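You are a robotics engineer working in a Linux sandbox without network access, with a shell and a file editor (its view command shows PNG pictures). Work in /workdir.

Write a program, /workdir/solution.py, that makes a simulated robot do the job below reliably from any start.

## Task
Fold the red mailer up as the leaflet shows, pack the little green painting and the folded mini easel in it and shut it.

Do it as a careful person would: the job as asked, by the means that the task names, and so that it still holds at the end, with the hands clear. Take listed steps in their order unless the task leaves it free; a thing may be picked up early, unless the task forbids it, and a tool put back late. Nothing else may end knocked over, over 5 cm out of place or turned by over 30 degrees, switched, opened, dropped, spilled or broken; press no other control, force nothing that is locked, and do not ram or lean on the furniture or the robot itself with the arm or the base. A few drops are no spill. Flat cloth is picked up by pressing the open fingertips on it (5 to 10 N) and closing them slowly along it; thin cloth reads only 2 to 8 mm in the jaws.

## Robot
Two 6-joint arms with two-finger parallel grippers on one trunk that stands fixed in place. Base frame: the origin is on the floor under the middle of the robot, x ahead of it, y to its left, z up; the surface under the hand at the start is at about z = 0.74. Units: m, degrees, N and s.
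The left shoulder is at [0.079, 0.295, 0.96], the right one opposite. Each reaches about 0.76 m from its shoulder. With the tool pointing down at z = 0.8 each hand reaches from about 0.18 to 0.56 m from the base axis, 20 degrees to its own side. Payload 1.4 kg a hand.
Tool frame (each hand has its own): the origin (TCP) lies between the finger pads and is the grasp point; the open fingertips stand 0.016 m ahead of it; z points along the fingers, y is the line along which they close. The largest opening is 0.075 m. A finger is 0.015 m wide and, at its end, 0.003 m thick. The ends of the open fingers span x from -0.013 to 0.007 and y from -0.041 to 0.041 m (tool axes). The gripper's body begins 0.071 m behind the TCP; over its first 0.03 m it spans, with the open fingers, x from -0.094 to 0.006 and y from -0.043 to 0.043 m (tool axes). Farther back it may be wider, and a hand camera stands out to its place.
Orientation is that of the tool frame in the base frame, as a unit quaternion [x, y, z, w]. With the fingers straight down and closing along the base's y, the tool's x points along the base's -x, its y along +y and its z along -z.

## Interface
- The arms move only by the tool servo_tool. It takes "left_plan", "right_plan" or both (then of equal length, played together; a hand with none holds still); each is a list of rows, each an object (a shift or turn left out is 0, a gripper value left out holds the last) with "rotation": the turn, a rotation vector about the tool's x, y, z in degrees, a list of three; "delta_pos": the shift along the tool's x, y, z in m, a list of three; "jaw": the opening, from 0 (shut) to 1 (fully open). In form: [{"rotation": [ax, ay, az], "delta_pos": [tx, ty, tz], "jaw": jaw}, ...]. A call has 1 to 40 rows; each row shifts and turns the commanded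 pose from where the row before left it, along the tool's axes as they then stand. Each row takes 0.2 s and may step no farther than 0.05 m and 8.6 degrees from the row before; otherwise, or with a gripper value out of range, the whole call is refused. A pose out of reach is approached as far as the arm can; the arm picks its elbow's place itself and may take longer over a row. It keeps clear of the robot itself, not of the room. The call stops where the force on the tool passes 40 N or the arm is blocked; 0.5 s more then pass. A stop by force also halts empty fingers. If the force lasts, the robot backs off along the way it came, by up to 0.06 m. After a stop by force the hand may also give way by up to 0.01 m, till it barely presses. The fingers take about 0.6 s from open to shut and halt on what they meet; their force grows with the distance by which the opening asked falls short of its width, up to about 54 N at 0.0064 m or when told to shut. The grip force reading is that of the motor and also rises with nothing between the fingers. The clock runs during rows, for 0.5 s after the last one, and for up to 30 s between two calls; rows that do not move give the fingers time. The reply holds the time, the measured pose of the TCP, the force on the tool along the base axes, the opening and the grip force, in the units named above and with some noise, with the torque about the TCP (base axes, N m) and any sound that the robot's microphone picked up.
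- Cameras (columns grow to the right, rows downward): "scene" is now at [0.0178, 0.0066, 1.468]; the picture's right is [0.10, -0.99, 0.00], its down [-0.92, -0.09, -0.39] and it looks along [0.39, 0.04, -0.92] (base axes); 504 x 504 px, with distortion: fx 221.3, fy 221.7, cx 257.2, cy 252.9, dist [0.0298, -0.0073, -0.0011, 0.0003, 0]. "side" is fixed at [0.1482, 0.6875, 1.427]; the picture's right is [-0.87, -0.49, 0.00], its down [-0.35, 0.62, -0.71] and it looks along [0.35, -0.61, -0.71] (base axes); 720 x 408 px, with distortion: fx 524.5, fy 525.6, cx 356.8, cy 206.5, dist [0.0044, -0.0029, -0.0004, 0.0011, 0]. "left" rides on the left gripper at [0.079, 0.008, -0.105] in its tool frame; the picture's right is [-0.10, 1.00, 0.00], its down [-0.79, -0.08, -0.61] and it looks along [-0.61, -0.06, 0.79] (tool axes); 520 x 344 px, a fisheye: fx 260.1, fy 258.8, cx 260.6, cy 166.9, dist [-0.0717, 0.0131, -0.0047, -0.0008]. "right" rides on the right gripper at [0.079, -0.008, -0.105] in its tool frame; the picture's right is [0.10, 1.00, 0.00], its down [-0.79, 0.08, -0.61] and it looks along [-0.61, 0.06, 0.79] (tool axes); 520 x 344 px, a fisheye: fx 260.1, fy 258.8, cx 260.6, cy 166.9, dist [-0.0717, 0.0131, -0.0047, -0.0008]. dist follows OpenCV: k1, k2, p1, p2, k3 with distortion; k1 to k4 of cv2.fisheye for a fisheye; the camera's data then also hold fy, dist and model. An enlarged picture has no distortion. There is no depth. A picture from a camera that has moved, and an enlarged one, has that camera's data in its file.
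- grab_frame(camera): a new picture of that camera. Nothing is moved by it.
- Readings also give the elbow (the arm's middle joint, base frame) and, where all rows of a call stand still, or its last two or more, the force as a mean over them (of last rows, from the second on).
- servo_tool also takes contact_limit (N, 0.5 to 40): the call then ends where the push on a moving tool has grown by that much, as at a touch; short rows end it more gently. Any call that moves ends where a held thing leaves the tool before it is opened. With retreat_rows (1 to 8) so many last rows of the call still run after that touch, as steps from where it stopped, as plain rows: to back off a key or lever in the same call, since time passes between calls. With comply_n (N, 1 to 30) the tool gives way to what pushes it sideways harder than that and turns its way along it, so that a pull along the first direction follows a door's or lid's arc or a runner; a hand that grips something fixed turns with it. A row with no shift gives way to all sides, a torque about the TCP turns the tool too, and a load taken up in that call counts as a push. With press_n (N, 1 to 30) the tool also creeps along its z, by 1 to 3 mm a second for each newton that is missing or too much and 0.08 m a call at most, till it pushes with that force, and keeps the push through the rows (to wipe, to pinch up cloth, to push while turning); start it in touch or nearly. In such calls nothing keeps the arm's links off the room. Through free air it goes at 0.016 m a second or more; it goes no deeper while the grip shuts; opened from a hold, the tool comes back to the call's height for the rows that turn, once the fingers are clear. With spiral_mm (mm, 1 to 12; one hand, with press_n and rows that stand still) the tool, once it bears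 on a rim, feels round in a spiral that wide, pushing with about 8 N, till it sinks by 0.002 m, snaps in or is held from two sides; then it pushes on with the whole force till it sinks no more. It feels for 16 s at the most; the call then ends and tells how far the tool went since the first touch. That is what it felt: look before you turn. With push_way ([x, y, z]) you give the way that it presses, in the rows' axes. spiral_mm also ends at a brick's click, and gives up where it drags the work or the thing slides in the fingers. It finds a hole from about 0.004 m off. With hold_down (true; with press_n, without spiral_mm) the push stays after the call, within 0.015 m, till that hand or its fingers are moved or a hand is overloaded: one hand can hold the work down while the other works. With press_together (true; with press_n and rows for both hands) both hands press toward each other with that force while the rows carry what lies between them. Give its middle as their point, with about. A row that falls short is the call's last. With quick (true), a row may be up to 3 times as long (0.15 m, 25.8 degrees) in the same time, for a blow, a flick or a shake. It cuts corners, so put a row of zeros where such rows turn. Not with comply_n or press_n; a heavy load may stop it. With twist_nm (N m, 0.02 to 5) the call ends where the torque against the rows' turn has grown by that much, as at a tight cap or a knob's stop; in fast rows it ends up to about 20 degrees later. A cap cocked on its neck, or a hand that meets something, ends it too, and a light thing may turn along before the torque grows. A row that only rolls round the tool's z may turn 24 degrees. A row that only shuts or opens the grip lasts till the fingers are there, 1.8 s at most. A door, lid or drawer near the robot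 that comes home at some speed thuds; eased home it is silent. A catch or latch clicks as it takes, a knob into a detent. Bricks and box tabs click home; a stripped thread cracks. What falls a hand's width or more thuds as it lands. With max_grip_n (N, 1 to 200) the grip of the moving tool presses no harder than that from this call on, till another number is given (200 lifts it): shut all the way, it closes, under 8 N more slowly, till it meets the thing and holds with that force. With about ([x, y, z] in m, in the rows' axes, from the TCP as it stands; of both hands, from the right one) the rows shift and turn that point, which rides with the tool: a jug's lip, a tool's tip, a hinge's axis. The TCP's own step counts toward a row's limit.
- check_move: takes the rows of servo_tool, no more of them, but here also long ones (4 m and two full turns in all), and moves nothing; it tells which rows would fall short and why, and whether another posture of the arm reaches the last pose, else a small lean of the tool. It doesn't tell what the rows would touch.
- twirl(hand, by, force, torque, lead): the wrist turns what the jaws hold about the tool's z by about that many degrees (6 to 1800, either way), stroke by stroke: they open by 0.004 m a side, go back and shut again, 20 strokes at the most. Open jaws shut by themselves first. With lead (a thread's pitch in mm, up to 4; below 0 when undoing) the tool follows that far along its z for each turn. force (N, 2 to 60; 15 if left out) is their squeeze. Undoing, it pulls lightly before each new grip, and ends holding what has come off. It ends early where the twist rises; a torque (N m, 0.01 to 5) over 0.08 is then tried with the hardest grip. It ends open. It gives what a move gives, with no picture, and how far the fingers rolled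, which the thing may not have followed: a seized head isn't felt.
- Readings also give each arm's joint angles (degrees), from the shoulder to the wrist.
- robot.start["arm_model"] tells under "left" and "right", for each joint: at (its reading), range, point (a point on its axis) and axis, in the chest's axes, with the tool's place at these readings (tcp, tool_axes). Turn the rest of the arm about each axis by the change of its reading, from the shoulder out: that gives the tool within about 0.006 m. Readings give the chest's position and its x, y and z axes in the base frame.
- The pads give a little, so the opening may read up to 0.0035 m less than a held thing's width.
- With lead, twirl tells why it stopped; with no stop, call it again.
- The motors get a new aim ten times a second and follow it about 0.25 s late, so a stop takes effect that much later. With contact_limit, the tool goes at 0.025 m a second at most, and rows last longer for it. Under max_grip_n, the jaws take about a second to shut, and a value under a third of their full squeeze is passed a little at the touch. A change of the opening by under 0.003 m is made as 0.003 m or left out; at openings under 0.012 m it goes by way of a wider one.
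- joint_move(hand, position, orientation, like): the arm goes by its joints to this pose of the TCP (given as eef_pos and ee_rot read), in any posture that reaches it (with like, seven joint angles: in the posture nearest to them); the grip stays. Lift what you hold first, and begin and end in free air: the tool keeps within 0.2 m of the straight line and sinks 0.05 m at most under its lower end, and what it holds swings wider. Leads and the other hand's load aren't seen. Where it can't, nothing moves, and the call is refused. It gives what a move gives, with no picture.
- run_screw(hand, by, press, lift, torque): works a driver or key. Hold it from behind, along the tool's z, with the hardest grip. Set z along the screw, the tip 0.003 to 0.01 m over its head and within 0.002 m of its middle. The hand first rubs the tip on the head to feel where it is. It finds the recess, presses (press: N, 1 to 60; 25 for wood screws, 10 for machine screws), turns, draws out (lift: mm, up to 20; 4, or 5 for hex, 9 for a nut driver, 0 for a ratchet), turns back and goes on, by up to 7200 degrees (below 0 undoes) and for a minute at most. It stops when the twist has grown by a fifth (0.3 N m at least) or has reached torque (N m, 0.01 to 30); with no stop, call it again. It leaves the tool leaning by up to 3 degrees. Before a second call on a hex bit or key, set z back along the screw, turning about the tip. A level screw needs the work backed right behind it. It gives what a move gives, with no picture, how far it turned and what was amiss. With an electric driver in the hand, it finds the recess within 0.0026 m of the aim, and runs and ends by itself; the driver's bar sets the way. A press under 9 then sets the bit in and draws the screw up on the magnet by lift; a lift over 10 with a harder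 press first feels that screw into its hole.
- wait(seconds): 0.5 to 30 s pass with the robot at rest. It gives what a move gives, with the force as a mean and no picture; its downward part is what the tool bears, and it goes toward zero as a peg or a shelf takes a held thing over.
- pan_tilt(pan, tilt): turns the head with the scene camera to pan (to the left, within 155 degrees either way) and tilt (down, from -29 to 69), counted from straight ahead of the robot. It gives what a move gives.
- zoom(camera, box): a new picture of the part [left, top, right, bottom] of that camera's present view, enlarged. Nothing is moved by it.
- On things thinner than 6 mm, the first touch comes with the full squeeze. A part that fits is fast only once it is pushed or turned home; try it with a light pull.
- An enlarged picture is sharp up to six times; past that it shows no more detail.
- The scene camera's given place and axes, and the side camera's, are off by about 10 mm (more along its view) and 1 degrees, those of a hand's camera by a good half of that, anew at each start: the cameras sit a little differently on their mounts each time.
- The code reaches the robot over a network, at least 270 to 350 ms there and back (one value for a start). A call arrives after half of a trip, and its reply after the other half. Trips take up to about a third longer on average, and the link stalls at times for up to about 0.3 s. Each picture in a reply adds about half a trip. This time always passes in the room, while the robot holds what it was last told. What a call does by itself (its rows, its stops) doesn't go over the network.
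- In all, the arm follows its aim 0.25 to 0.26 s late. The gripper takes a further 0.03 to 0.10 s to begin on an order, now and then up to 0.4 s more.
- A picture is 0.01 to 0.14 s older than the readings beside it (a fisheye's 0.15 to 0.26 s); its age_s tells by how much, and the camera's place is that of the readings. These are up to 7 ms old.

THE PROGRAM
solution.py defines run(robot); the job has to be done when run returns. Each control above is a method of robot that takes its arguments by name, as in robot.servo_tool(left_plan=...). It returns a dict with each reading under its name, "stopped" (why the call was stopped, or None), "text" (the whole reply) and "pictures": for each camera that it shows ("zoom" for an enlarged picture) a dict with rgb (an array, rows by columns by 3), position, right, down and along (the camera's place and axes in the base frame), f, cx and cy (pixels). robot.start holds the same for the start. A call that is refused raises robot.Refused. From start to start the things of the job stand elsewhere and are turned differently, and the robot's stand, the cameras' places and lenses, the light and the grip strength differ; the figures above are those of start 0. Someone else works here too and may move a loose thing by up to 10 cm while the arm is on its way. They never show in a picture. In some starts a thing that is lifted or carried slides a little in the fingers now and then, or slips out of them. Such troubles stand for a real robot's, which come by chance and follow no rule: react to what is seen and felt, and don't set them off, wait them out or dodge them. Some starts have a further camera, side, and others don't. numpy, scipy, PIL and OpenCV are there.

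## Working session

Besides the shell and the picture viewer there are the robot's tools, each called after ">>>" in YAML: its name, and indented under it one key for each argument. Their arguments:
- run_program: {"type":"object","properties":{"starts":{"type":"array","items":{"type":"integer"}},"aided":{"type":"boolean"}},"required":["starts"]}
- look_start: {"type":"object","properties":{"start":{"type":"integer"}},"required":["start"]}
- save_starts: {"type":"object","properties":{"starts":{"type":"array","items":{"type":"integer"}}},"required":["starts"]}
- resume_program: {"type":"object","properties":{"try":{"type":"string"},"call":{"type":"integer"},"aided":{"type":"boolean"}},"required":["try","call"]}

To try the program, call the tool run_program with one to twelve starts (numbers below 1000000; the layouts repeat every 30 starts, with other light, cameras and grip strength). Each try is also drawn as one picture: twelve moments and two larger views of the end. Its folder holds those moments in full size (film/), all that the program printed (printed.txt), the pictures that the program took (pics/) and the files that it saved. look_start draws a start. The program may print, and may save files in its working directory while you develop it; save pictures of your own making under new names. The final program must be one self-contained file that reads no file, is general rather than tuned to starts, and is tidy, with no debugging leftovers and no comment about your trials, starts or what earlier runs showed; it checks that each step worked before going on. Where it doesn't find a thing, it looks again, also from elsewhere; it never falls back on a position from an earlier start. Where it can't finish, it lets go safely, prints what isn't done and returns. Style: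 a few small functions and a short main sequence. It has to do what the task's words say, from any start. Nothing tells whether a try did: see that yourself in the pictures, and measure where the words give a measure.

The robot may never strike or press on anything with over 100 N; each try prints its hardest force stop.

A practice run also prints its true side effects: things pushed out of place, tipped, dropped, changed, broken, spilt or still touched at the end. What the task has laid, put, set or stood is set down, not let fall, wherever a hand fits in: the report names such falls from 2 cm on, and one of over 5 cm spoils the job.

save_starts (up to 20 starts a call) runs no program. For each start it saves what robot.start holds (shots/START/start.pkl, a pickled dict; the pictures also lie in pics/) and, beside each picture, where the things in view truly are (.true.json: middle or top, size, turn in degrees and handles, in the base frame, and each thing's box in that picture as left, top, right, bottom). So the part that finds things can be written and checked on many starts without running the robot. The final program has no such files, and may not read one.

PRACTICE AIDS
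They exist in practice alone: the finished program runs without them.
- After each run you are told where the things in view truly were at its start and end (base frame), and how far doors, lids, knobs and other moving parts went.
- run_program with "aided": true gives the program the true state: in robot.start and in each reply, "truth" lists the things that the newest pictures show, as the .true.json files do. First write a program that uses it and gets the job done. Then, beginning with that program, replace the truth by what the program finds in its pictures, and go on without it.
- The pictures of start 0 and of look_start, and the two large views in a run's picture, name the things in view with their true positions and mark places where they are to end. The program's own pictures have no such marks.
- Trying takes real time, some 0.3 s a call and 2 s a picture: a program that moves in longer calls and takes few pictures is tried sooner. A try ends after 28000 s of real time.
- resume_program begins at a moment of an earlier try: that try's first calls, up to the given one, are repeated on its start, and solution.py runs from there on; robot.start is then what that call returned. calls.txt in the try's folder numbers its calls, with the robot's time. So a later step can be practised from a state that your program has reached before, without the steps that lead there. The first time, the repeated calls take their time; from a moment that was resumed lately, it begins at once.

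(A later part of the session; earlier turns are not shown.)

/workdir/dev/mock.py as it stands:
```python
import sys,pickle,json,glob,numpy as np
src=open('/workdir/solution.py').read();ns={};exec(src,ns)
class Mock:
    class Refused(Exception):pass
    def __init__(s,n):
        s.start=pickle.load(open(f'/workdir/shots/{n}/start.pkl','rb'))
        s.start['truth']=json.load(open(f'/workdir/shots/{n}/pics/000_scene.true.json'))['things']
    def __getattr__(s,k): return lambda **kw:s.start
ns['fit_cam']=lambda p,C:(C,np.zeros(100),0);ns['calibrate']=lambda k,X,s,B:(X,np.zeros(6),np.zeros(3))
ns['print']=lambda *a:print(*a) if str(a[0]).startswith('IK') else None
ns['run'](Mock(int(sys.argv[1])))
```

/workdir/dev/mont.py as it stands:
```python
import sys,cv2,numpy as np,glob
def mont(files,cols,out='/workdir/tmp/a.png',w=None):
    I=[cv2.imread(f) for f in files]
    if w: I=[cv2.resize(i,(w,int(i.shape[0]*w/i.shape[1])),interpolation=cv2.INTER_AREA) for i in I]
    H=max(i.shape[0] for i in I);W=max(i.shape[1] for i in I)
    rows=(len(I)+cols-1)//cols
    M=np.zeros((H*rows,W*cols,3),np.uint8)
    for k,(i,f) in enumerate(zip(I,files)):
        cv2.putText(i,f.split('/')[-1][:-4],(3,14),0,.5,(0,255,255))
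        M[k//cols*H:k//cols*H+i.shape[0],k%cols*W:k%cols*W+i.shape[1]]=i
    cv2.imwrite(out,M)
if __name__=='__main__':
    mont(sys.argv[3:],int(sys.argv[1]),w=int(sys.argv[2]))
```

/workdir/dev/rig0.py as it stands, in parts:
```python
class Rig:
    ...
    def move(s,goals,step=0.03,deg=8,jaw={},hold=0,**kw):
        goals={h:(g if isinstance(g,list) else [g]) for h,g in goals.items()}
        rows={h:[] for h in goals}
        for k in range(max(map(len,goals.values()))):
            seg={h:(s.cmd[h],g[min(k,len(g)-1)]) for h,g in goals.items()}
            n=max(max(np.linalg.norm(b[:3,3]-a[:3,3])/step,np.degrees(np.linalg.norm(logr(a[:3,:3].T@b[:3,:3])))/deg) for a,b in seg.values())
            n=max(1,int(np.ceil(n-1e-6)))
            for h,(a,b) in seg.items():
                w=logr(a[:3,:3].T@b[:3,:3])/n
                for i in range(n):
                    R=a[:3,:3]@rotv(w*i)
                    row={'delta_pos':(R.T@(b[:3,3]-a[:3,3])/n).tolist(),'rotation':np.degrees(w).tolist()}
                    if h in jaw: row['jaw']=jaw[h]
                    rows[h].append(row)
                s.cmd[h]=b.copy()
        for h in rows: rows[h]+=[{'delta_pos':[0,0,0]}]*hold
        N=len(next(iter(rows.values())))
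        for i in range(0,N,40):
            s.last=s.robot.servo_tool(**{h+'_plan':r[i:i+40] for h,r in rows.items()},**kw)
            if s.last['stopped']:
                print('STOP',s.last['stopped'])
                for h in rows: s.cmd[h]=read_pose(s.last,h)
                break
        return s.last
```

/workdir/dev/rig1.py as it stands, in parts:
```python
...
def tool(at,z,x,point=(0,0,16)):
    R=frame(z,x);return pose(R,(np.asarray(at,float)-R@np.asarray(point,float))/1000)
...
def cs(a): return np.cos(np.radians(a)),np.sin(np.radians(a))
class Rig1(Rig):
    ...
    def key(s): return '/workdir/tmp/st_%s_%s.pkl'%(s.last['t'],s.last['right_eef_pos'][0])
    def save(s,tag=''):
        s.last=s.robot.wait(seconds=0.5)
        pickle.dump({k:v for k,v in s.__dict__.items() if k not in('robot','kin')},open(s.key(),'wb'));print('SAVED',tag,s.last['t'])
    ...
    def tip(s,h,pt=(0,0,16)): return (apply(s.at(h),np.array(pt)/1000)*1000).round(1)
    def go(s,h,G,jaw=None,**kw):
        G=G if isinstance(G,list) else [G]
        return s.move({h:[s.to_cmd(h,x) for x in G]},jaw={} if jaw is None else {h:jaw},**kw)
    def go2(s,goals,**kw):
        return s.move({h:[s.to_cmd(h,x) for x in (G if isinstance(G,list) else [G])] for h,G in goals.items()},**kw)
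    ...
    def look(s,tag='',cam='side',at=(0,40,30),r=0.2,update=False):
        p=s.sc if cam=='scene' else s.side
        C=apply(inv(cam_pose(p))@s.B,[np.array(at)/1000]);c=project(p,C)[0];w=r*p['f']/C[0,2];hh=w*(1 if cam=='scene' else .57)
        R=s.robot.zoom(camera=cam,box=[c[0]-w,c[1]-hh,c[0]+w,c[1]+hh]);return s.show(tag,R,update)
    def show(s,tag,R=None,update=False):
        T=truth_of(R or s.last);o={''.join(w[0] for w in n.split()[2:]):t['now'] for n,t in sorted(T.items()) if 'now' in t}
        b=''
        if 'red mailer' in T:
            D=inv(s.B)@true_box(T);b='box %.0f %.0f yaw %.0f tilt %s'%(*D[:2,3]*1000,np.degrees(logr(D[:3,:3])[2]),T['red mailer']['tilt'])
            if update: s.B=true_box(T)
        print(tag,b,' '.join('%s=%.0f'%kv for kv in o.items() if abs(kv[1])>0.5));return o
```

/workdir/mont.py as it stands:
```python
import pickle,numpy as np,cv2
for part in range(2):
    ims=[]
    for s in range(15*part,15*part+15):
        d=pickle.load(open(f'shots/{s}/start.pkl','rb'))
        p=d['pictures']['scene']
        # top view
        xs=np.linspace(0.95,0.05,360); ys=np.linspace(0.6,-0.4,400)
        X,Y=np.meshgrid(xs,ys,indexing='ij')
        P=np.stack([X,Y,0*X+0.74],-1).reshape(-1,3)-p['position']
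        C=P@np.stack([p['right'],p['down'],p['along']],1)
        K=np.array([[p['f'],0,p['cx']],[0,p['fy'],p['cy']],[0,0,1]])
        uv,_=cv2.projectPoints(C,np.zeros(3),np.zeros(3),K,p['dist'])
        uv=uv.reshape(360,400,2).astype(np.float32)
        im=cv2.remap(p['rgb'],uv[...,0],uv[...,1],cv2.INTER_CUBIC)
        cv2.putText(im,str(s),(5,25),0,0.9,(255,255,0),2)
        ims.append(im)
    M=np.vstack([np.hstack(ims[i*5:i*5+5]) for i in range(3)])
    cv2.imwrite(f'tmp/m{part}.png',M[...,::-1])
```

>>> run_program:
  starts: [14]
  aided: true

```text
start 14: the program ran to its end; ended at 118 s after 57 calls; force stops 2, the hardest at 44 N; side effects: mailer is still touched; picture: runs/009_start14/film.png
truly, at the start (base frame, m): red mailer middle [0.397, 0.016, 0.741], turned -98.0 degrees; little green painting middle [0.405, -0.271, 0.748], turned 179.0 degrees; red mailer inside top [0.401, 0.016, 0.743], turned -98.0 degrees; folded mini easel middle [0.51, -0.235, 0.749], turned -61.0 degrees; drain hopper middle [0.335, 0.54, 0.765], turned -90.0 degrees; red mailer right inner wall middle [0.37, -0.165, 0.741], turned to 0.0 degrees (shut 90.0, open 0.0); catch beaker middle [0.335, 0.315, 0.775], turned -90.0 degrees; red mailer right wall top middle [0.375, -0.133, 0.741], turned to 0.0 degrees (shut 90.0, open 0.0); thumb nut middle [0.431, 0.315, 0.757], turned -90.0 degrees; red mailer right outer wall middle [0.38, -0.1, 0.741], turned to -0.0 degrees (shut 90.0, open 0.0); thumb nut middle [0.483, 0.315, 0.757], turned -90.0 degrees; spacer tube middle [0.529, 0.315, 0.787], turned -90.0 degrees; red mailer right back ear middle [0.465, -0.104, 0.741], turned to 0.0 degrees (shut 90.0, open 0.0); red mailer right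 front ear middle [0.297, -0.08, 0.741], turned to -0.0 degrees (shut 90.0, open 0.0); peg board middle [0.505, 0.315, 0.753], turned -90.0 degrees; spacer tube middle [0.579, 0.315, 0.787], turned -90.0 degrees
truly, at the end (base frame, m): red mailer middle [0.398, 0.029, 0.741], turned -99.0 degrees; little green painting middle [0.402, -0.27, 0.748], turned 173.0 degrees; red mailer inside top [0.402, 0.029, 0.743], turned -99.0 degrees; folded mini easel middle [0.51, -0.235, 0.749], turned -61.0 degrees; red mailer back wall middle [0.483, 0.016, 0.741], turned to 0.0 degrees (shut 90.0, open 0.0); red mailer front wall middle [0.313, 0.043, 0.742], turned to 0.1 degrees (shut 90.0, open 0.0); red mailer right outer wall middle [0.379, -0.087, 0.742], turned to 0.0 degrees (shut 90.0, open 0.0); red mailer right back ear middle [0.464, -0.093, 0.742], turned to 0.1 degrees (shut 90.0, open 0.0); red mailer right front ear middle [0.297, -0.065, 0.742], turned to 0.0 degrees (shut 90.0, open 0.0); red mailer right wall top middle [0.374, -0.119, 0.742], turned to -0.0 degrees (shut 90.0, open 0.0); red mailer right inner wall middle [0.369, -0.151, 0.742], turned to -0.0 degrees (shut 90.0, open 0.0); red mailer left outer wall middle [0.417, 0.146, 0.742], turned to 0.0 degrees (shut 90.0, open 0.0); red mailer left back ear middle [0.499, 0.124, 0.742], turned to 0.3 degrees (shut 90.0, open 0.0); red mailer left front ear middle [0.332, 0.151, 0.742], turned to 0.0 degrees (shut 90.0, open 0.0); red mailer lid middle [0.566, 0.002, 0.741], turned to -0.0 degrees (shut 90.0, open 0.0); red mailer left wall top middle [0.422, 0.178, 0.742], turned to 0.0 degrees (shut 90.0, open 0.0)
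truly, parts that move: red mailer right inner wall turns from 90 (shut) to 0 (open) degrees: 0 at the start, 0 to 0 on the way, -0 at the end; red mailer right wall top turns from 90 (shut) to 0 (open) degrees: 0 at the start, 0 to 0 on the way, -0 at the end; red mailer right outer wall turns from 90 (shut) to 0 (open) degrees: -0 at the start, -0 to -0 on the way, 0 at the end; red mailer right back ear turns from 90 (shut) to 0 (open) degrees: 0 at the start, 0 to 0.1 on the way, 0.1 at the end; red mailer right front ear turns from 90 (shut) to 0 (open) degrees: -0 at the start, -0 to -0 on the way, 0 at the end; red mailer left inner wall turns from 90 (shut) to 0 (open) degrees: 0 at the start, 0 to 0 on the way, 0 at the end; red mailer left front ear turns from 90 (shut) to 0 (open) degrees: -0 at the start, -0 to -0 on the way, 0 at the end; red mailer left wall top turns from 90 (shut) to 0 (open) degrees: 0 at the start, 0 to 0 on the way, 0 at the end
cal [ 0.9145  2.7531 -6.1101] [-0.2  0.5  0.   0.2  0.   0.1  0.2  2.1  1.6] [-0.4051 -2.5032  0.4236] rms 0.59 tips [ 0.5 -0.1 -0.6  0.3]
cal [-0.6935  0.4371 -3.607 ] [-0.5  0.8 -0.1  0.9  0.7 -0.4  2.8  2.5 -4.2] [10.8377  3.0626 -0.207 ] rms 0.68 tips [ 0.8 -0.  -1.2  0.2]
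SAVED cal 58.0
L 6 [17.9 -0.7  8.3] [-0.6, 0.0, 1.1]
L 3 [17.3 -0.4  4.9] [0.2, 0.3, 0.6]
L 1 [17.5 -0.8  3.1] [-3.2, 2.7, 2.2]
L -1 [17.9 -1.2  2.7] [-1.3, 1.3, 4.3]
L -3 [18.5 -2.   2.3] [0.5, 0.4, 6.4]
L -5 [18.7 -2.3  1.9] [0.9, 1.9, 8.7]
SAVED hold 71.9
R 3 [229.7  -1.4   7.5] [-1.6, 0.4, 5.6]
R 1 [229.3  -1.3   7.1] [-2.5, -2.0, 9.2]
R -1 [228.9  -1.4   6.7] [-1.5, -1.8, 10.8]
R -3 [228.7  -1.5   6.2] [-1.2, -3.7, 13.5]
a box 0 0 yaw 0 tilt 0 
218 [215.6  -1.3   0.6] [-2.0, -0.6, 4.2] box 0 0 yaw 0 tilt 0 
210 [212.8  -1.8  -0.1] [0.1, -9.9, 11.3] box 0 0 yaw 0 tilt 0 
202 [211.2  -2.4  -0.7] [-2.4, -16.2, 18.6] box 0 0 yaw 0 tilt 0 
194 [210.1  -3.1  -0.9] [-0.7, -22.6, 26.3] box 0 0 yaw 0 tilt 0 
STOP stopped in row 3 (right hand): the force on the tool passed its limit at 44 N (the readings are from after the stop); the commanded pose is now the measured one
186 [212.3  -1.7  -0.3] [0.7, -5.0, 7.6] box 0 0 yaw 0 tilt 0 
STOP stopped in row 6 (right hand): the force on the tool passed its limit at 41 N (the readings are from after the stop); the commanded pose is now the measured one
186 [212.   -1.8  -0.1] [0.8, -6.3, 8.5] box 0 0 yaw 0 tilt 0 
186 [194.3  -4.4   3.3] [-1.8, -4.2, 2.0] box -14 -1 yaw -1 tilt 0 
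180 [178.8  -1.5  26.8] [0.4, -0.3, -1.3] box -14 -1 yaw -1 tilt 0 
170 [168.2  -0.9  47.2] [0.9, -0.2, -1.6] box -14 -1 yaw -1 tilt 0 
150 [146.8  -1.8  68. ] [0.4, 0.5, -2.2] box -14 -1 yaw -1 tilt 0 
120 [116.4  -2.8  89.1] [0.4, 0.0, -1.8] box -14 -1 yaw -1 tilt 0 
b box -14 -1 yaw -1 tilt 0 
rel box -14 -1 yaw -1 tilt 0 
rel box -13 -1 yaw -1 tilt 0
```

```bash
cd /workdir; python3 dev/mont.py 3 0 $(ls runs/009_start14/pics/*.png | tail -3); grep wait runs/009_start14/calls.txt
```

```text
28 58.0 s wait
36 71.9 s wait
57 117.8 s wait
```

View /workdir/tmp/a.png

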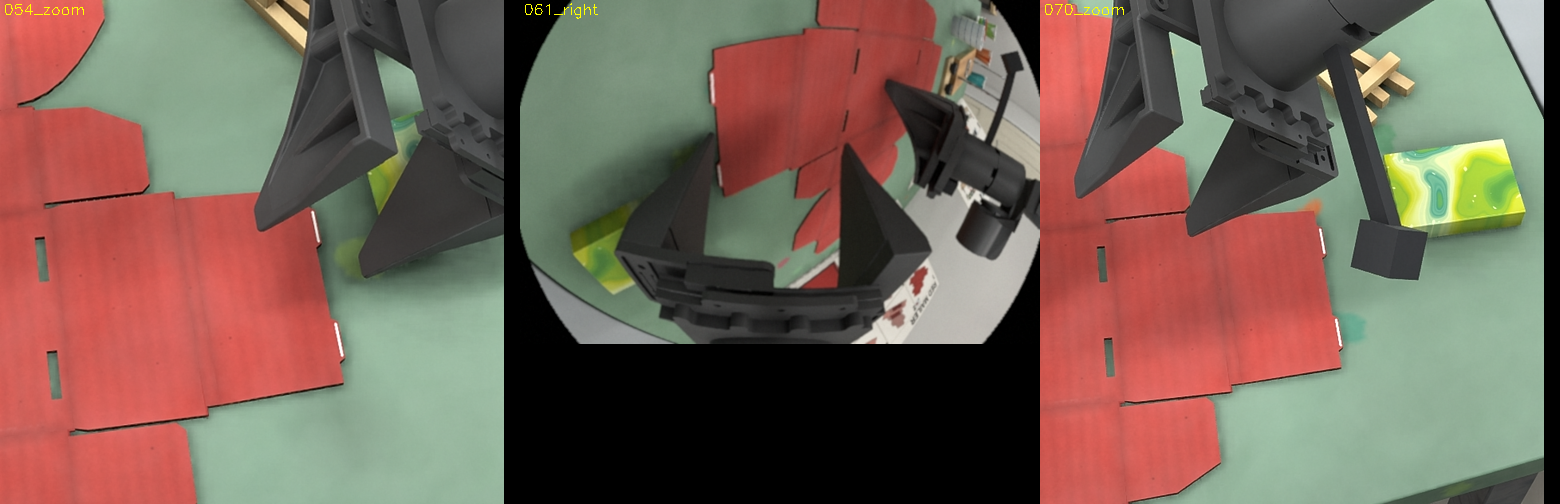

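```bash
cd /workdir; cat > dev/e3.py <<'E'
def run(robot):
    g=Rig1(robot)
    L=lambda z:tool([-40,25,z],[.6,0,-1],[0,-1,0])
    g.go('left',L(30),jaw=0);g.go('left',L(-5),step=.01)
    g.look('a','scene',(30,-80,0),.12)
    c,s=cs(70)
    R=lambda v,z:tool([55,v,z],[0,c,-s],[1,0,0])
    rep=lambda t:g.show(f"{t} {g.tip('right')} {g.last['right_force']}")
    g.go('right',[R(-125,60),R(-125,10)],jaw=0)
    for v,z in ((-125,0),(-119,0),(-116,0),(-113,0),(-111,3),(-109,8),(-107,15)):
        g.go('right',R(v,z),step=.004,hold=2);rep((v,z))
    g.look('a','scene',(30,-80,0),.12)
    def A(a,r=42,off=5):
        c,s=cs(a);return R(-56.5-r*c-off*s,1.4+r*s-off*c)
    prev=20
    for a in (45,90,120,150):
        g.go('right',[A(x) for x in np.arange(prev,a+1,5)],hold=3);rep(a)
        prev=max(15,a-70)
        g.go('right',[A(x) for x in np.arange(a,prev-1,-10)],hold=3);rep(prev)
        g.last=robot.wait(seconds=3);rep('w')
    g.look('b','scene',(30,-80,0),.15)
    g.last=robot.wait(seconds=20);rep('w')
    g.save()
E
./mk dev/e3.py; python3 dev/mock.py 14
```

```text
(no output)
```

>>> resume_program:
  try: "009_start14"
  call: 28
  aided: true

```text
start 14: the program crashed; ended at 58 s after 0 calls; force stops 0; side effects: none; picture: runs/010_start14/film.png
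truly, at the start (base frame, m): red mailer middle [0.397, 0.016, 0.741], turned -98.0 degrees; little green painting middle [0.405, -0.271, 0.748], turned 179.0 degrees; red mailer inside top [0.401, 0.016, 0.743], turned -98.0 degrees; folded mini easel middle [0.51, -0.235, 0.749], turned -61.0 degrees; drain hopper middle [0.335, 0.54, 0.765], turned -90.0 degrees; red mailer right inner wall middle [0.37, -0.165, 0.741], turned to 0.0 degrees (shut 90.0, open 0.0); catch beaker middle [0.335, 0.315, 0.775], turned -90.0 degrees; red mailer right wall top middle [0.375, -0.133, 0.741], turned to 0.0 degrees (shut 90.0, open 0.0); thumb nut middle [0.431, 0.315, 0.757], turned -90.0 degrees; red mailer right outer wall middle [0.38, -0.1, 0.741], turned to -0.0 degrees (shut 90.0, open 0.0); thumb nut middle [0.483, 0.315, 0.757], turned -90.0 degrees; spacer tube middle [0.529, 0.315, 0.787], turned -90.0 degrees; red mailer right back ear middle [0.465, -0.104, 0.741], turned to 0.0 degrees (shut 90.0, open 0.0); red mailer right front ear middle [0.297, -0.08, 0.741], turned to -0.0 degrees (shut 90.0, open 0.0); peg board middle [0.505, 0.315, 0.753], turned -90.0 degrees; spacer tube middle [0.579, 0.315, 0.787], turned -90.0 degrees
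truly, at the end (base frame, m): red mailer middle [0.397, 0.016, 0.741], turned -98.0 degrees; little green painting middle [0.405, -0.271, 0.748], turned 179.0 degrees; red mailer inside top [0.401, 0.016, 0.743], turned -98.0 degrees; folded mini easel middle [0.51, -0.235, 0.749], turned -61.0 degrees; catch beaker middle [0.335, 0.315, 0.775], turned -90.0 degrees; thumb nut middle [0.431, 0.315, 0.757], turned -90.0 degrees; thumb nut middle [0.483, 0.315, 0.757], turned -90.0 degrees; red mailer right inner wall middle [0.37, -0.165, 0.741], turned to 0.0 degrees (shut 90.0, open 0.0); red mailer left inner wall middle [0.423, 0.198, 0.741], turned to 0.0 degrees (shut 90.0, open 0.0); spacer tube middle [0.529, 0.315, 0.787], turned -90.0 degrees; drain hopper middle [0.335, 0.54, 0.765], turned -90.0 degrees; red mailer left front ear middle [0.329, 0.137, 0.741], turned to -0.0 degrees (shut 90.0, open 0.0); peg board middle [0.505, 0.315, 0.753], turned -90.0 degrees; red mailer left wall top middle [0.419, 0.166, 0.741], turned to 0.0 degrees (shut 90.0, open 0.0); red mailer right wall top middle [0.375, -0.133, 0.741], turned to 0.0 degrees (shut 90.0, open 0.0); red mailer left outer wall middle [0.414, 0.133, 0.741], turned to -0.0 degrees (shut 90.0, open 0.0)
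truly, parts that move: red mailer right inner wall turns from 90 (shut) to 0 (open) degrees: 0 at the start, 0 to 0 on the way, 0 at the end; red mailer right wall top turns from 90 (shut) to 0 (open) degrees: 0 at the start, 0 to 0 on the way, 0 at the end; red mailer right outer wall turns from 90 (shut) to 0 (open) degrees: -0 at the start, -0 to -0 on the way, -0 at the end; red mailer right back ear turns from 90 (shut) to 0 (open) degrees: 0 at the start, 0 to 0 on the way, 0 at the end; red mailer right front ear turns from 90 (shut) to 0 (open) degrees: -0 at the start, -0 to -0 on the way, -0 at the end; red mailer left inner wall turns from 90 (shut) to 0 (open) degrees: 0 at the start, 0 to 0 on the way, 0 at the end; red mailer left front ear turns from 90 (shut) to 0 (open) degrees: -0 at the start, -0 to -0 on the way, -0 at the end; red mailer left wall top turns from 90 (shut) to 0 (open) degrees: 0 at the start, 0 to 0 on the way, 0 at the end
Traceback (most recent call last):
  File "solution.py", line 238, in run
    g=Rig1(robot)
  File "solution.py", line 184, in __init__
    s.__dict__.update(pickle.load(open(s.key(),'rb')))
                                  ~~~~^^^^^^^^^^^^^^
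FileNotFoundError: [Errno 2] No such file or directory: '/workdir/tmp/st_58.0_0.3014.pkl'
```

```bash
cd /workdir; ls tmp/ runs/009_start14
```

```text
runs/009_start14:
calls.txt
film
film.png
pics
printed.txt
solution.py

tmp/:
a.png
m0.png
m1.png
st_0.0_0.3586.pkl
st_53.1_0.1151.pkl
st_58.0_0.3015.pkl
st_67.4_0.1146.pkl
st_71.9_0.3015.pkl
```

```bash
cd /workdir; python3 - <<'E'
s=open('dev/rig1.py').read()
s=s.replace("s.__dict__.update(pickle.load(open(s.key(),'rb')))","""import glob
            f=min(glob.glob('/workdir/tmp/st_*.pkl'),key=lambda f:abs(float(f.split('_')[1])-s.last['t'])+1000*abs(float(f.split('_')[2][:-4])-s.last['right_eef_pos'][0]))
            s.__dict__.update(pickle.load(open(f,'rb')))""")
open('dev/rig1.py','w').write(s)
E
./mk dev/e3.py
```

```text
(no output)
```

>>> resume_program:
  try: "009_start14"
  call: 28
  aided: true

```text
start 14: the program ran to its end; ended at 148 s after 27 calls; force stops 0; side effects: mailer is still touched; picture: runs/011_start14/film.png
truly, at the start (base frame, m): red mailer middle [0.397, 0.016, 0.741], turned -98.0 degrees; little green painting middle [0.405, -0.271, 0.748], turned 179.0 degrees; red mailer inside top [0.401, 0.016, 0.743], turned -98.0 degrees; folded mini easel middle [0.51, -0.235, 0.749], turned -61.0 degrees; drain hopper middle [0.335, 0.54, 0.765], turned -90.0 degrees; red mailer right inner wall middle [0.37, -0.165, 0.741], turned to 0.0 degrees (shut 90.0, open 0.0); catch beaker middle [0.335, 0.315, 0.775], turned -90.0 degrees; red mailer right wall top middle [0.375, -0.133, 0.741], turned to 0.0 degrees (shut 90.0, open 0.0); thumb nut middle [0.431, 0.315, 0.757], turned -90.0 degrees; red mailer right outer wall middle [0.38, -0.1, 0.741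], turned to -0.0 degrees (shut 90.0, open 0.0); thumb nut middle [0.483, 0.315, 0.757], turned -90.0 degrees; spacer tube middle [0.529, 0.315, 0.787], turned -90.0 degrees; red mailer right back ear middle [0.465, -0.104, 0.741], turned to 0.0 degrees (shut 90.0, open 0.0); red mailer right front ear middle [0.297, -0.08, 0.741], turned to -0.0 degrees (shut 90.0, open 0.0); peg board middle [0.505, 0.315, 0.753], turned -90.0 degrees; spacer tube middle [0.579, 0.315, 0.787], turned -90.0 degrees
truly, at the end (base frame, m): red mailer middle [0.397, 0.013, 0.741], turned -98.0 degrees; little green painting middle [0.405, -0.271, 0.748], turned 179.0 degrees; red mailer inside top [0.401, 0.013, 0.743], turned -98.0 degrees; folded mini easel middle [0.51, -0.235, 0.749], turned -61.0 degrees; red mailer left outer wall middle [0.413, 0.13, 0.741], turned to 0.0 degrees (shut 90.0, open 0.0); red mailer front wall middle [0.312, 0.025, 0.742], turned to 0.0 degrees (shut 90.0, open 0.0); red mailer right front ear middle [0.298, -0.084, 0.742], turned to -0.0 degrees (shut 90.0, open 0.0); red mailer back wall middle [0.482, 0.001, 0.741], turned to 0.0 degrees (shut 90.0, open 0.0); red mailer left back ear middle [0.496, 0.11, 0.742], turned to 0.0 degrees (shut 90.0, open 0.0); red mailer left wall top middle [0.418, 0.163, 0.742], turned to -0.0 degrees (shut 90.0, open 0.0); red mailer right outer wall middle [0.38, -0.104, 0.742], turned to 0.0 degrees (shut 90.0, open 0.0); red mailer left front ear middle [0.328, 0.134, 0.741], turned to 0.0 degrees (shut 90.0, open 0.0); red mailer left inner wall middle [0.422, 0.195, 0.742], turned to -0.0 degrees (shut 90.0, open 0.0); red mailer right wall top middle [0.376, -0.136, 0.742], turned to -0.0 degrees (shut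 90.0, open 0.0); red mailer left lid wing middle [0.58, 0.087, 0.742], turned to 0.0 degrees (shut 90.0, open 0.0); red mailer lid middle [0.566, -0.01, 0.742], turned to -0.0 degrees (shut 90.0, open 0.0)
truly, parts that move: red mailer right inner wall turns from 90 (shut) to 0 (open) degrees: 0 at the start, 0 to 0 on the way, -0 at the end; red mailer right wall top turns from 90 (shut) to 0 (open) degrees: 0 at the start, 0 to 0 on the way, -0 at the end; red mailer right outer wall turns from 90 (shut) to 0 (open) degrees: -0 at the start, -0 to -0 on the way, 0 at the end; red mailer right back ear turns from 90 (shut) to 0 (open) degrees: 0 at the start, 0 to 0 on the way, 0 at the end; red mailer right front ear turns from 90 (shut) to 0 (open) degrees: -0 at the start, -0 to -0 on the way, -0 at the end; red mailer left inner wall turns from 90 (shut) to 0 (open) degrees: 0 at the start, 0 to 0 on the way, -0 at the end; red mailer left front ear turns from 90 (shut) to 0 (open) degrees: -0 at the start, -0 to -0 on the way, 0 at the end; red mailer left wall top turns from 90 (shut) to 0 (open) degrees: 0 at the start, 0 to 0 on the way, -0 at the end
a box 1 0 yaw 0 tilt 0 
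(-125, 0) [  56.  -127.5    1.9] [-1.9, -1.1, 2.7] box 1 0 yaw 0 tilt 0 
(-119, 0) [  57.1 -125.9    1.6] [-5.2, 1.5, 8.9] box 1 0 yaw 0 tilt 0 
(-116, 0) [  57.3 -125.4    1.2] [-7.2, 0.0, 9.5] box 1 0 yaw 0 tilt 0 
(-113, 0) [  57.5 -125.     1. ] [-8.7, 1.8, 11.8] box 1 0 yaw 0 tilt 0 
(-111, 3) [  57.7 -124.9    1.8] [-8.1, 3.2, 8.4] box 1 0 yaw 0 tilt 0 
(-109, 8) [  58.7 -112.1    6.1] [-0.8, 0.4, -2.1] box 2 0 yaw 0 tilt 0 
(-107, 15) [  55.  -108.8   12.8] [-1.1, 0.3, -2.3] box 2 0 yaw 0 tilt 0 
a box 2 0 yaw 0 tilt 0 
45 [ 55.1 -90.9  25.1] [0.5, 0.0, -0.9] box 2 0 yaw 0 tilt 0 
15 [ 55.8 -99.3   8. ] [0.2, -0.7, 1.6] box 2 0 yaw 0 tilt 0 
w [ 56.1 -99.4   7.8] [-0.5, -1.3, 0.6] box 2 0 yaw 0 tilt 0 
90 [ 54.3 -60.6  43.1] [-0.8, -0.5, -1.2] box 2 0 yaw 0 tilt 0 
20 [ 56.  -98.3  12.8] [0.5, -0.2, 1.7] box 2 0 yaw 0 tilt 0 
w [ 56.2 -98.4  12.5] [-0.7, -0.4, 0.9] box 2 0 yaw 0 tilt 0 
120 [ 57.  -39.   41.4] [-1.7, -1.5, 0.3] box 2 0 yaw 0 tilt 0 
50 [ 54.5 -88.3  32. ] [0.0, 0.1, 2.1] box 2 0 yaw 0 tilt 0 
w [ 54.6 -88.4  31.8] [0.8, -0.9, 0.0] box 2 0 yaw 0 tilt 0 
150 [ 57.2 -22.9  29.4] [-1.3, -1.0, 1.5] box 2 0 yaw 0 tilt 0 
80 [ 54.2 -69.4  41.5] [1.5, 1.9, -1.2] box 2 0 yaw 0 tilt 0 
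w [ 54.3 -69.5  41.6] [0.6, 0.6, -1.1] box 2 0 yaw 0 tilt 0 
b box 2 0 yaw 0 tilt 0 
w [ 54.5 -69.2  42.3] [0.4, 0.8, -0.4] box 3 0 yaw 0 tilt 0 
SAVED  147.5
```

```bash
cd /workdir; cat > last <<'E'
#!/bin/sh
# last N [cols] [width]
d=$(ls -d /workdir/runs/* | tail -1); python3 /workdir/dev/mont.py ${2:-3} ${3:-0} $(ls $d/pics/*.png | tail -$1); grep wait $d/calls.txt | tail -4
E
chmod +x last; ./last 3
```

```text
49 112.1 s wait
52 124.7 s wait
54 146.1 s wait
55 147.5 s wait
```

View /workdir/tmp/a.png

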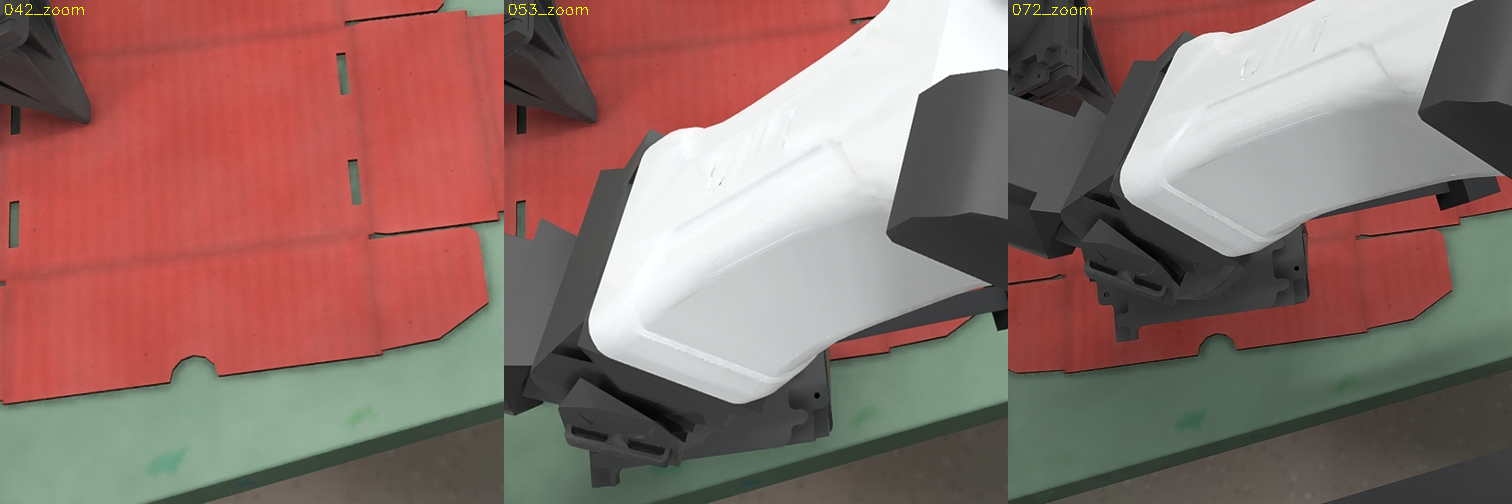

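```bash
cd /workdir; python3 - <<'E'
s=open('dev/rig0.py').read()
s=s.replace("        return s.last\n","        with open('log.pkl','ab') as f: pickle.dump((dict(s.cmd),s.last),f)\n        return s.last\n")
open('dev/rig0.py','w').write(s)
E
cat > dev/e3.py <<'E'
def run(robot):
    g=Rig1(robot)
    L=lambda z:tool([-40,25,z],[.6,0,-1],[0,-1,0])
    g.go('left',L(30),jaw=0);g.go('left',L(-8),step=.01)
    g.look('a','scene',(30,-80,0),.12)
    R=lambda v,z:tool([55,v,z],[-.1,0,-1],[1,0,0])
    rep=lambda t:g.show(f"{t} {g.tip('right')} {g.last['right_force']}")
    g.go('right',[R(-122,60),R(-122,10)],jaw=0)
    for v,z in ((-122,-1),(-117,-1),(-112,-1),(-108,-1),(-108,3),(-108,8),(-107,15)):
        g.go('right',R(v,z),step=.003,hold=1);o=rep((v,z))
    robot.grab_frame(camera='right');g.look('a','scene',(30,-80,0),.12)
    if o.get('fw',9)<2: return
    def A(a,r=42,off=5):
        c,s=cs(a);return R(-56.5-r*c-off*s,1.4+r*s-off*c)
    prev=20
    for a in (45,90,120,150):
        g.go('right',[A(x) for x in np.arange(prev,a+1,5)],hold=1);rep(a)
        prev=max(15,a-90)
        g.go('right',[A(x) for x in np.arange(a,prev-1,-10)],hold=1);rep(prev)
    g.look('b','scene',(30,-80,0),.15)
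    g.last=robot.wait(seconds=10);rep('w')
    g.save()
E
./mk dev/e3.py
```

```text
(no output)
```

>>> resume_program:
  try: "009_start14"
  call: 28
  aided: true

```text
start 14: the program ran to its end; ended at 79 s after 13 calls; force stops 0; side effects: mailer is still touched; picture: runs/012_start14/film.png
truly, at the start (base frame, m): red mailer middle [0.397, 0.016, 0.741], turned -98.0 degrees; little green painting middle [0.405, -0.271, 0.748], turned 179.0 degrees; red mailer inside top [0.401, 0.016, 0.743], turned -98.0 degrees; folded mini easel middle [0.51, -0.235, 0.749], turned -61.0 degrees; drain hopper middle [0.335, 0.54, 0.765], turned -90.0 degrees; red mailer right inner wall middle [0.37, -0.165, 0.741], turned to 0.0 degrees (shut 90.0, open 0.0); catch beaker middle [0.335, 0.315, 0.775], turned -90.0 degrees; red mailer right wall top middle [0.375, -0.133, 0.741], turned to 0.0 degrees (shut 90.0, open 0.0); thumb nut middle [0.431, 0.315, 0.757], turned -90.0 degrees; red mailer right outer wall middle [0.38, -0.1, 0.741], turned to -0.0 degrees (shut 90.0, open 0.0); thumb nut middle [0.483, 0.315, 0.757], turned -90.0 degrees; spacer tube middle [0.529, 0.315, 0.787], turned -90.0 degrees; red mailer right back ear middle [0.465, -0.104, 0.741], turned to 0.0 degrees (shut 90.0, open 0.0); red mailer right front ear middle [0.297, -0.08, 0.741], turned to -0.0 degrees (shut 90.0, open 0.0); peg board middle [0.505, 0.315, 0.753], turned -90.0 degrees; spacer tube middle [0.579, 0.315, 0.787], turned -90.0 degrees
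truly, at the end (base frame, m): red mailer middle [0.397, 0.012, 0.741], turned -98.0 degrees; little green painting middle [0.405, -0.271, 0.748], turned 179.0 degrees; red mailer inside top [0.401, 0.012, 0.743], turned -98.0 degrees; folded mini easel middle [0.51, -0.235, 0.749], turned -61.0 degrees; red mailer front wall middle [0.312, 0.024, 0.742], turned to 1.3 degrees (shut 90.0, open 0.0); red mailer right front ear middle [0.299, -0.085, 0.742], turned to -0.0 degrees (shut 90.0, open 0.0); red mailer left outer wall middle [0.413, 0.129, 0.741], turned to 0.0 degrees (shut 90.0, open 0.0); red mailer back wall middle [0.483, 0.001, 0.741], turned to 0.0 degrees (shut 90.0, open 0.0); red mailer left back ear middle [0.496, 0.11, 0.742], turned to 0.0 degrees (shut 90.0, open 0.0); red mailer left wall top middle [0.417, 0.162, 0.742], turned to -0.0 degrees (shut 90.0, open 0.0); red mailer left front ear middle [0.328, 0.132, 0.742], turned to 0.0 degrees (shut 90.0, open 0.0); red mailer right outer wall middle [0.382, -0.105, 0.742], turned to 0.0 degrees (shut 90.0, open 0.0); red mailer left inner wall middle [0.421, 0.194, 0.742], turned to -0.0 degrees (shut 90.0, open 0.0); red mailer right wall top middle [0.377, -0.137, 0.742], turned to 0.0 degrees (shut 90.0, open 0.0); red mailer left lid wing middle [0.58, 0.088, 0.741], turned to 0.0 degrees (shut 90.0, open 0.0); red mailer lid middle [0.566, -0.01, 0.742], turned to -0.0 degrees (shut 90.0, open 0.0)
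truly, parts that move: red mailer right inner wall turns from 90 (shut) to 0 (open) degrees: 0 at the start, 0 to 0 on the way, 0 at the end; red mailer right wall top turns from 90 (shut) to 0 (open) degrees: 0 at the start, 0 to 0 on the way, 0 at the end; red mailer right outer wall turns from 90 (shut) to 0 (open) degrees: -0 at the start, -0 to -0 on the way, 0 at the end; red mailer right back ear turns from 90 (shut) to 0 (open) degrees: 0 at the start, 0 to 0 on the way, 0 at the end; red mailer right front ear turns from 90 (shut) to 0 (open) degrees: -0 at the start, -0 to -0 on the way, -0 at the end; red mailer left inner wall turns from 90 (shut) to 0 (open) degrees: 0 at the start, 0 to 0 on the way, -0 at the end; red mailer left front ear turns from 90 (shut) to 0 (open) degrees: -0 at the start, -0 to -0 on the way, 0 at the end; red mailer left wall top turns from 90 (shut) to 0 (open) degrees: 0 at the start, 0 to 0 on the way, -0 at the end
a box 2 -1 yaw 0 tilt 0 
(-122, -1) [  56.1 -122.1    1.2] [0.0, 0.4, 0.5] box 2 -1 yaw 0 tilt 0 
(-117, -1) [  56.7 -120.8    0.9] [-3.1, -0.6, 3.6] box 2 -1 yaw 0 tilt 0 
(-112, -1) [  57.1 -119.2    1. ] [-4.3, -0.5, 3.1] box 2 -1 yaw 0 tilt 0 
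(-108, -1) [  57.3 -117.3    0.9] [-4.4, -1.0, 2.0] box 2 -1 yaw 0 tilt 0 
(-108, 3) [  57.8 -116.4    1.8] [-2.6, -0.5, -1.3] box 3 0 yaw 0 tilt 0 
(-108, 8) [  58.3 -112.5    6.7] [-0.2, 0.3, -0.8] box 3 0 yaw 0 tilt 0 fw=1
(-107, 15) [  54.5 -108.2   13.4] [0.6, 1.0, -1.4] box 4 1 yaw 0 tilt 0 fw=1
a box 4 1 yaw 0 tilt 0 fw=1
```

```bash
cd /workdir; cat > dev/e3.py <<'E'
def run(robot):
    g=Rig1(robot)
    L=lambda z:tool([-40,25,z],[.6,0,-1],[0,-1,0])
    g.go('left',L(30),jaw=0);g.go('left',L(-10),step=.01)
    g.look('a','scene',(30,-80,0),.12)
    rep=lambda t:g.show(f"{t} {g.tip('right')} {g.last['right_force']}")
    for tilt,pre in ((.15,-100),(.3,-100),(.3,-90)):
        R=lambda v,z:tool([55,v,z],[-.1,tilt,-1],[1,0,0])
        g.go('right',[R(-121,25),R(-121,10)],jaw=0)
        for v,z in ((-121,0),(-112,0),(pre,0),(pre,3),(pre,6),(pre,10),(pre,20)):
            g.go('right',R(v,z),step=.003,hold=0);o=rep((v,z))
        if o.get('fw',0)>8: break
    else: return
    robot.grab_frame(camera='right');g.look('a','scene',(30,-80,0),.12)
    def A(a,r=42,off=5):
        c,s=cs(a);return R(-56.5-r*c-off*s,1.4+r*s-off*c)
    prev=25
    for a in (45,90,120,150):
        g.go('right',[A(x) for x in np.arange(prev,a+1,5)],hold=1);rep(a)
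        prev=max(20,a-90)
        g.go('right',[A(x) for x in np.arange(a,prev-1,-10)],hold=1);rep(prev)
    g.look('b','scene',(30,-80,0),.15)
    g.last=robot.wait(seconds=10);rep('w')
    g.save()
E
./mk dev/e3.py
```

```text
(no output)
```

>>> resume_program:
  try: "009_start14"
  call: 28
  aided: true

```text
start 14: the program ran to its end; ended at 102 s after 27 calls; force stops 0; side effects: mailer is still touched; picture: runs/013_start14/film.png
truly, at the start (base frame, m): red mailer middle [0.397, 0.016, 0.741], turned -98.0 degrees; little green painting middle [0.405, -0.271, 0.748], turned 179.0 degrees; red mailer inside top [0.401, 0.016, 0.743], turned -98.0 degrees; folded mini easel middle [0.51, -0.235, 0.749], turned -61.0 degrees; drain hopper middle [0.335, 0.54, 0.765], turned -90.0 degrees; red mailer right inner wall middle [0.37, -0.165, 0.741], turned to 0.0 degrees (shut 90.0, open 0.0); catch beaker middle [0.335, 0.315, 0.775], turned -90.0 degrees; red mailer right wall top middle [0.375, -0.133, 0.741], turned to 0.0 degrees (shut 90.0, open 0.0); thumb nut middle [0.431, 0.315, 0.757], turned -90.0 degrees; red mailer right outer wall middle [0.38, -0.1, 0.741], turned to -0.0 degrees (shut 90.0, open 0.0); thumb nut middle [0.483, 0.315, 0.757], turned -90.0 degrees; spacer tube middle [0.529, 0.315, 0.787], turned -90.0 degrees; red mailer right back ear middle [0.465, -0.104, 0.741], turned to 0.0 degrees (shut 90.0, open 0.0); red mailer right front ear middle [0.297, -0.08, 0.741], turned to -0.0 degrees (shut 90.0, open 0.0); peg board middle [0.505, 0.315, 0.753], turned -90.0 degrees; spacer tube middle [0.579, 0.315, 0.787], turned -90.0 degrees
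truly, at the end (base frame, m): red mailer middle [0.406, 0.005, 0.741], turned -92.0 degrees; little green painting middle [0.405, -0.271, 0.748], turned 179.0 degrees; red mailer inside top [0.41, 0.005, 0.743], turned -92.0 degrees; folded mini easel middle [0.51, -0.235, 0.749], turned -61.0 degrees; red mailer front wall middle [0.32, 0.008, 0.742], turned to 0.1 degrees (shut 90.0, open 0.0); red mailer left outer wall middle [0.41, 0.123, 0.742], turned to 0.0 degrees (shut 90.0, open 0.0); red mailer back wall middle [0.492, 0.002, 0.742], turned to 0.0 degrees (shut 90.0, open 0.0); red mailer right front ear middle [0.317, -0.102, 0.742], turned to 0.0 degrees (shut 90.0, open 0.0); red mailer left back ear middle [0.494, 0.112, 0.742], turned to 0.0 degrees (shut 90.0, open 0.0); red mailer left wall top middle [0.411, 0.156, 0.742], turned to -0.0 degrees (shut 90.0, open 0.0); red mailer left front ear middle [0.325, 0.118, 0.742], turned to 0.0 degrees (shut 90.0, open 0.0); red mailer left inner wall middle [0.412, 0.188, 0.742], turned to -0.0 degrees (shut 90.0, open 0.0); red mailer right outer wall middle [0.402, -0.113, 0.742], turned to 0.0 degrees (shut 90.0, open 0.0); red mailer left lid wing middle [0.58, 0.098, 0.742], turned to 0.0 degrees (shut 90.0, open 0.0); red mailer lid middle [0.576, -0.001, 0.742], turned to -0.0 degrees (shut 90.0, open 0.0); red mailer right wall top middle [0.401, -0.146, 0.742], turned to 0.0 degrees (shut 90.0, open 0.0)
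truly, parts that move: red mailer right inner wall turns from 90 (shut) to 0 (open) degrees: 0 at the start, 0 to 0 on the way, 0 at the end; red mailer right wall top turns from 90 (shut) to 0 (open) degrees: 0 at the start, 0 to 0 on the way, 0 at the end; red mailer right outer wall turns from 90 (shut) to 0 (open) degrees: -0 at the start, -0 to 0.1 on the way, 0 at the end; red mailer right back ear turns from 90 (shut) to 0 (open) degrees: 0 at the start, 0 to 0.2 on the way, 0.2 at the end; red mailer right front ear turns from 90 (shut) to 0 (open) degrees: -0 at the start, -0 to -0 on the way, 0 at the end; red mailer left inner wall turns from 90 (shut) to 0 (open) degrees: 0 at the start, 0 to 0 on the way, -0 at the end; red mailer left front ear turns from 90 (shut) to 0 (open) degrees: -0 at the start, -0 to -0 on the way, 0 at the end; red mailer left wall top turns from 90 (shut) to 0 (open) degrees: 0 at the start, 0 to 0 on the way, -0 at the end
a box 3 -1 yaw 0 tilt 0 
(-121, 0) [  56.5 -122.7    1.9] [0.0, 0.5, 0.5] box 3 -1 yaw 0 tilt 0 
(-112, 0) [  56.7 -119.9    1.5] [-4.8, -0.1, 3.7] box 4 -0 yaw 0 tilt 0 
(-100, 0) [  58.4 -115.2    1.2] [-6.6, -0.9, 5.6] box 4 1 yaw 0 tilt 0 
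(-100, 3) [  60.6 -113.     1.7] [-4.6, -2.5, 0.2] box 5 2 yaw 1 tilt 0 
(-100, 6) [  60.9 -112.5    3.2] [-1.3, 1.1, -3.4] box 6 3 yaw 1 tilt 0 fw=1
(-100, 10) [  59.  -103.8    9.1] [-0.1, 0.0, -2.1] box 6 3 yaw 2 tilt 0 fw=1
(-100, 20) [  55.6 -101.1   17.8] [-0.7, 0.7, -2.1] box 6 3 yaw 2 tilt 0 fw=1
(-121, 0) [  56.8 -122.6    2.1] [-0.4, -0.3, 4.7] box 6 3 yaw 2 tilt 0 fw=1
(-112, 0) [  57.8 -121.1    1.2] [-8.6, 0.1, 12.7] box 6 3 yaw 2 tilt 0 fw=1
(-100, 0) [  58.6 -119.8    1. ] [-11.9, 2.2, 17.2] box 6 3 yaw 2 tilt 0 fw=1
(-100, 3) [  58.3 -119.8    1.3] [-10.6, 2.5, 13.5] box 6 3 yaw 2 tilt 0 fw=1
(-100, 6) [  59.2 -110.2    3.6] [-2.4, 0.6, 0.3] box 7 4 yaw 2 tilt 0 fw=1
(-100, 10) [  58.3 -109.2    5.3] [-1.4, 0.1, -1.2] box 8 4 yaw 3 tilt 0 fw=1
(-100, 20) [  54.4 -102.1   17.7] [0.6, 1.3, -2.4] box 7 5 yaw 3 tilt 0 fw=1
(-121, 0) [  57.3 -121.8    2.1] [-1.5, 0.4, 4.2] box 7 5 yaw 3 tilt 0 fw=1
(-112, 0) [  57.8 -120.6    1.8] [-7.5, -0.4, 10.5] box 7 5 yaw 3 tilt 0 fw=1
(-90, 0) [  59.4 -118.2    0.3] [-14.7, 1.1, 19.5] box 7 5 yaw 3 tilt 0 fw=1
(-90, 3) [  59.4 -118.2    1.2] [-11.9, 4.8, 15.0] box 7 5 yaw 3 tilt 0 fw=1
(-90, 6) [  60.8 -104.4    3.9] [-2.8, 0.1, 0.8] box 9 8 yaw 5 tilt 0 fw=1
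(-90, 10) [ 58.7 -92.9   8.2] [1.2, 0.9, -1.0] box 10 10 yaw 6 tilt 0 
(-90, 20) [ 55.8 -90.5  18.3] [1.0, 0.8, -1.3] box 10 10 yaw 6 tilt 0
```

```bash
cd /workdir; cat > dev/e3.py <<'E'
def run(robot):
    g=Rig1(robot)
    PT=(0,-37.5,16)
    rep=lambda t:g.show(f"{t} {g.tip('right',PT)} {g.last['right_force']} {g.last['left_force']}")
    for v,e,key in ((-80,137,'rfe'),(0,210.5,'riw')):
        L=lambda z,u=-30:tool([u,v,z],[.6,0,-1],[0,-1,0])
        R=lambda u,z:tool([u,v,z],[-.2,0,-1],[0,-1,0],PT)
        g.go2({'left':L(30),'right':R(e+6,30)},jaw={'left':0,'right':1});g.go('left',L(-10,-25),step=.01)
        g.look('a','scene',(e-30,v,0),.12,update=True)
        g.go('right',R(e+5,8))
        for u,z in ((5,0),(-5,0),(-15,0),(-15,3),(-15,6),(-15,10),(-15,20)):
            g.go('right',R(e+u,z),step=.003,hold=0);o=rep((u,z))
        robot.grab_frame(camera='right');g.look('a','scene',(e-30,v,0),.12)
        g.go2({'left':L(30),'right':R(e+10,30)})
    g.save()
E
./mk dev/e3.py
```

```text
(no output)
```

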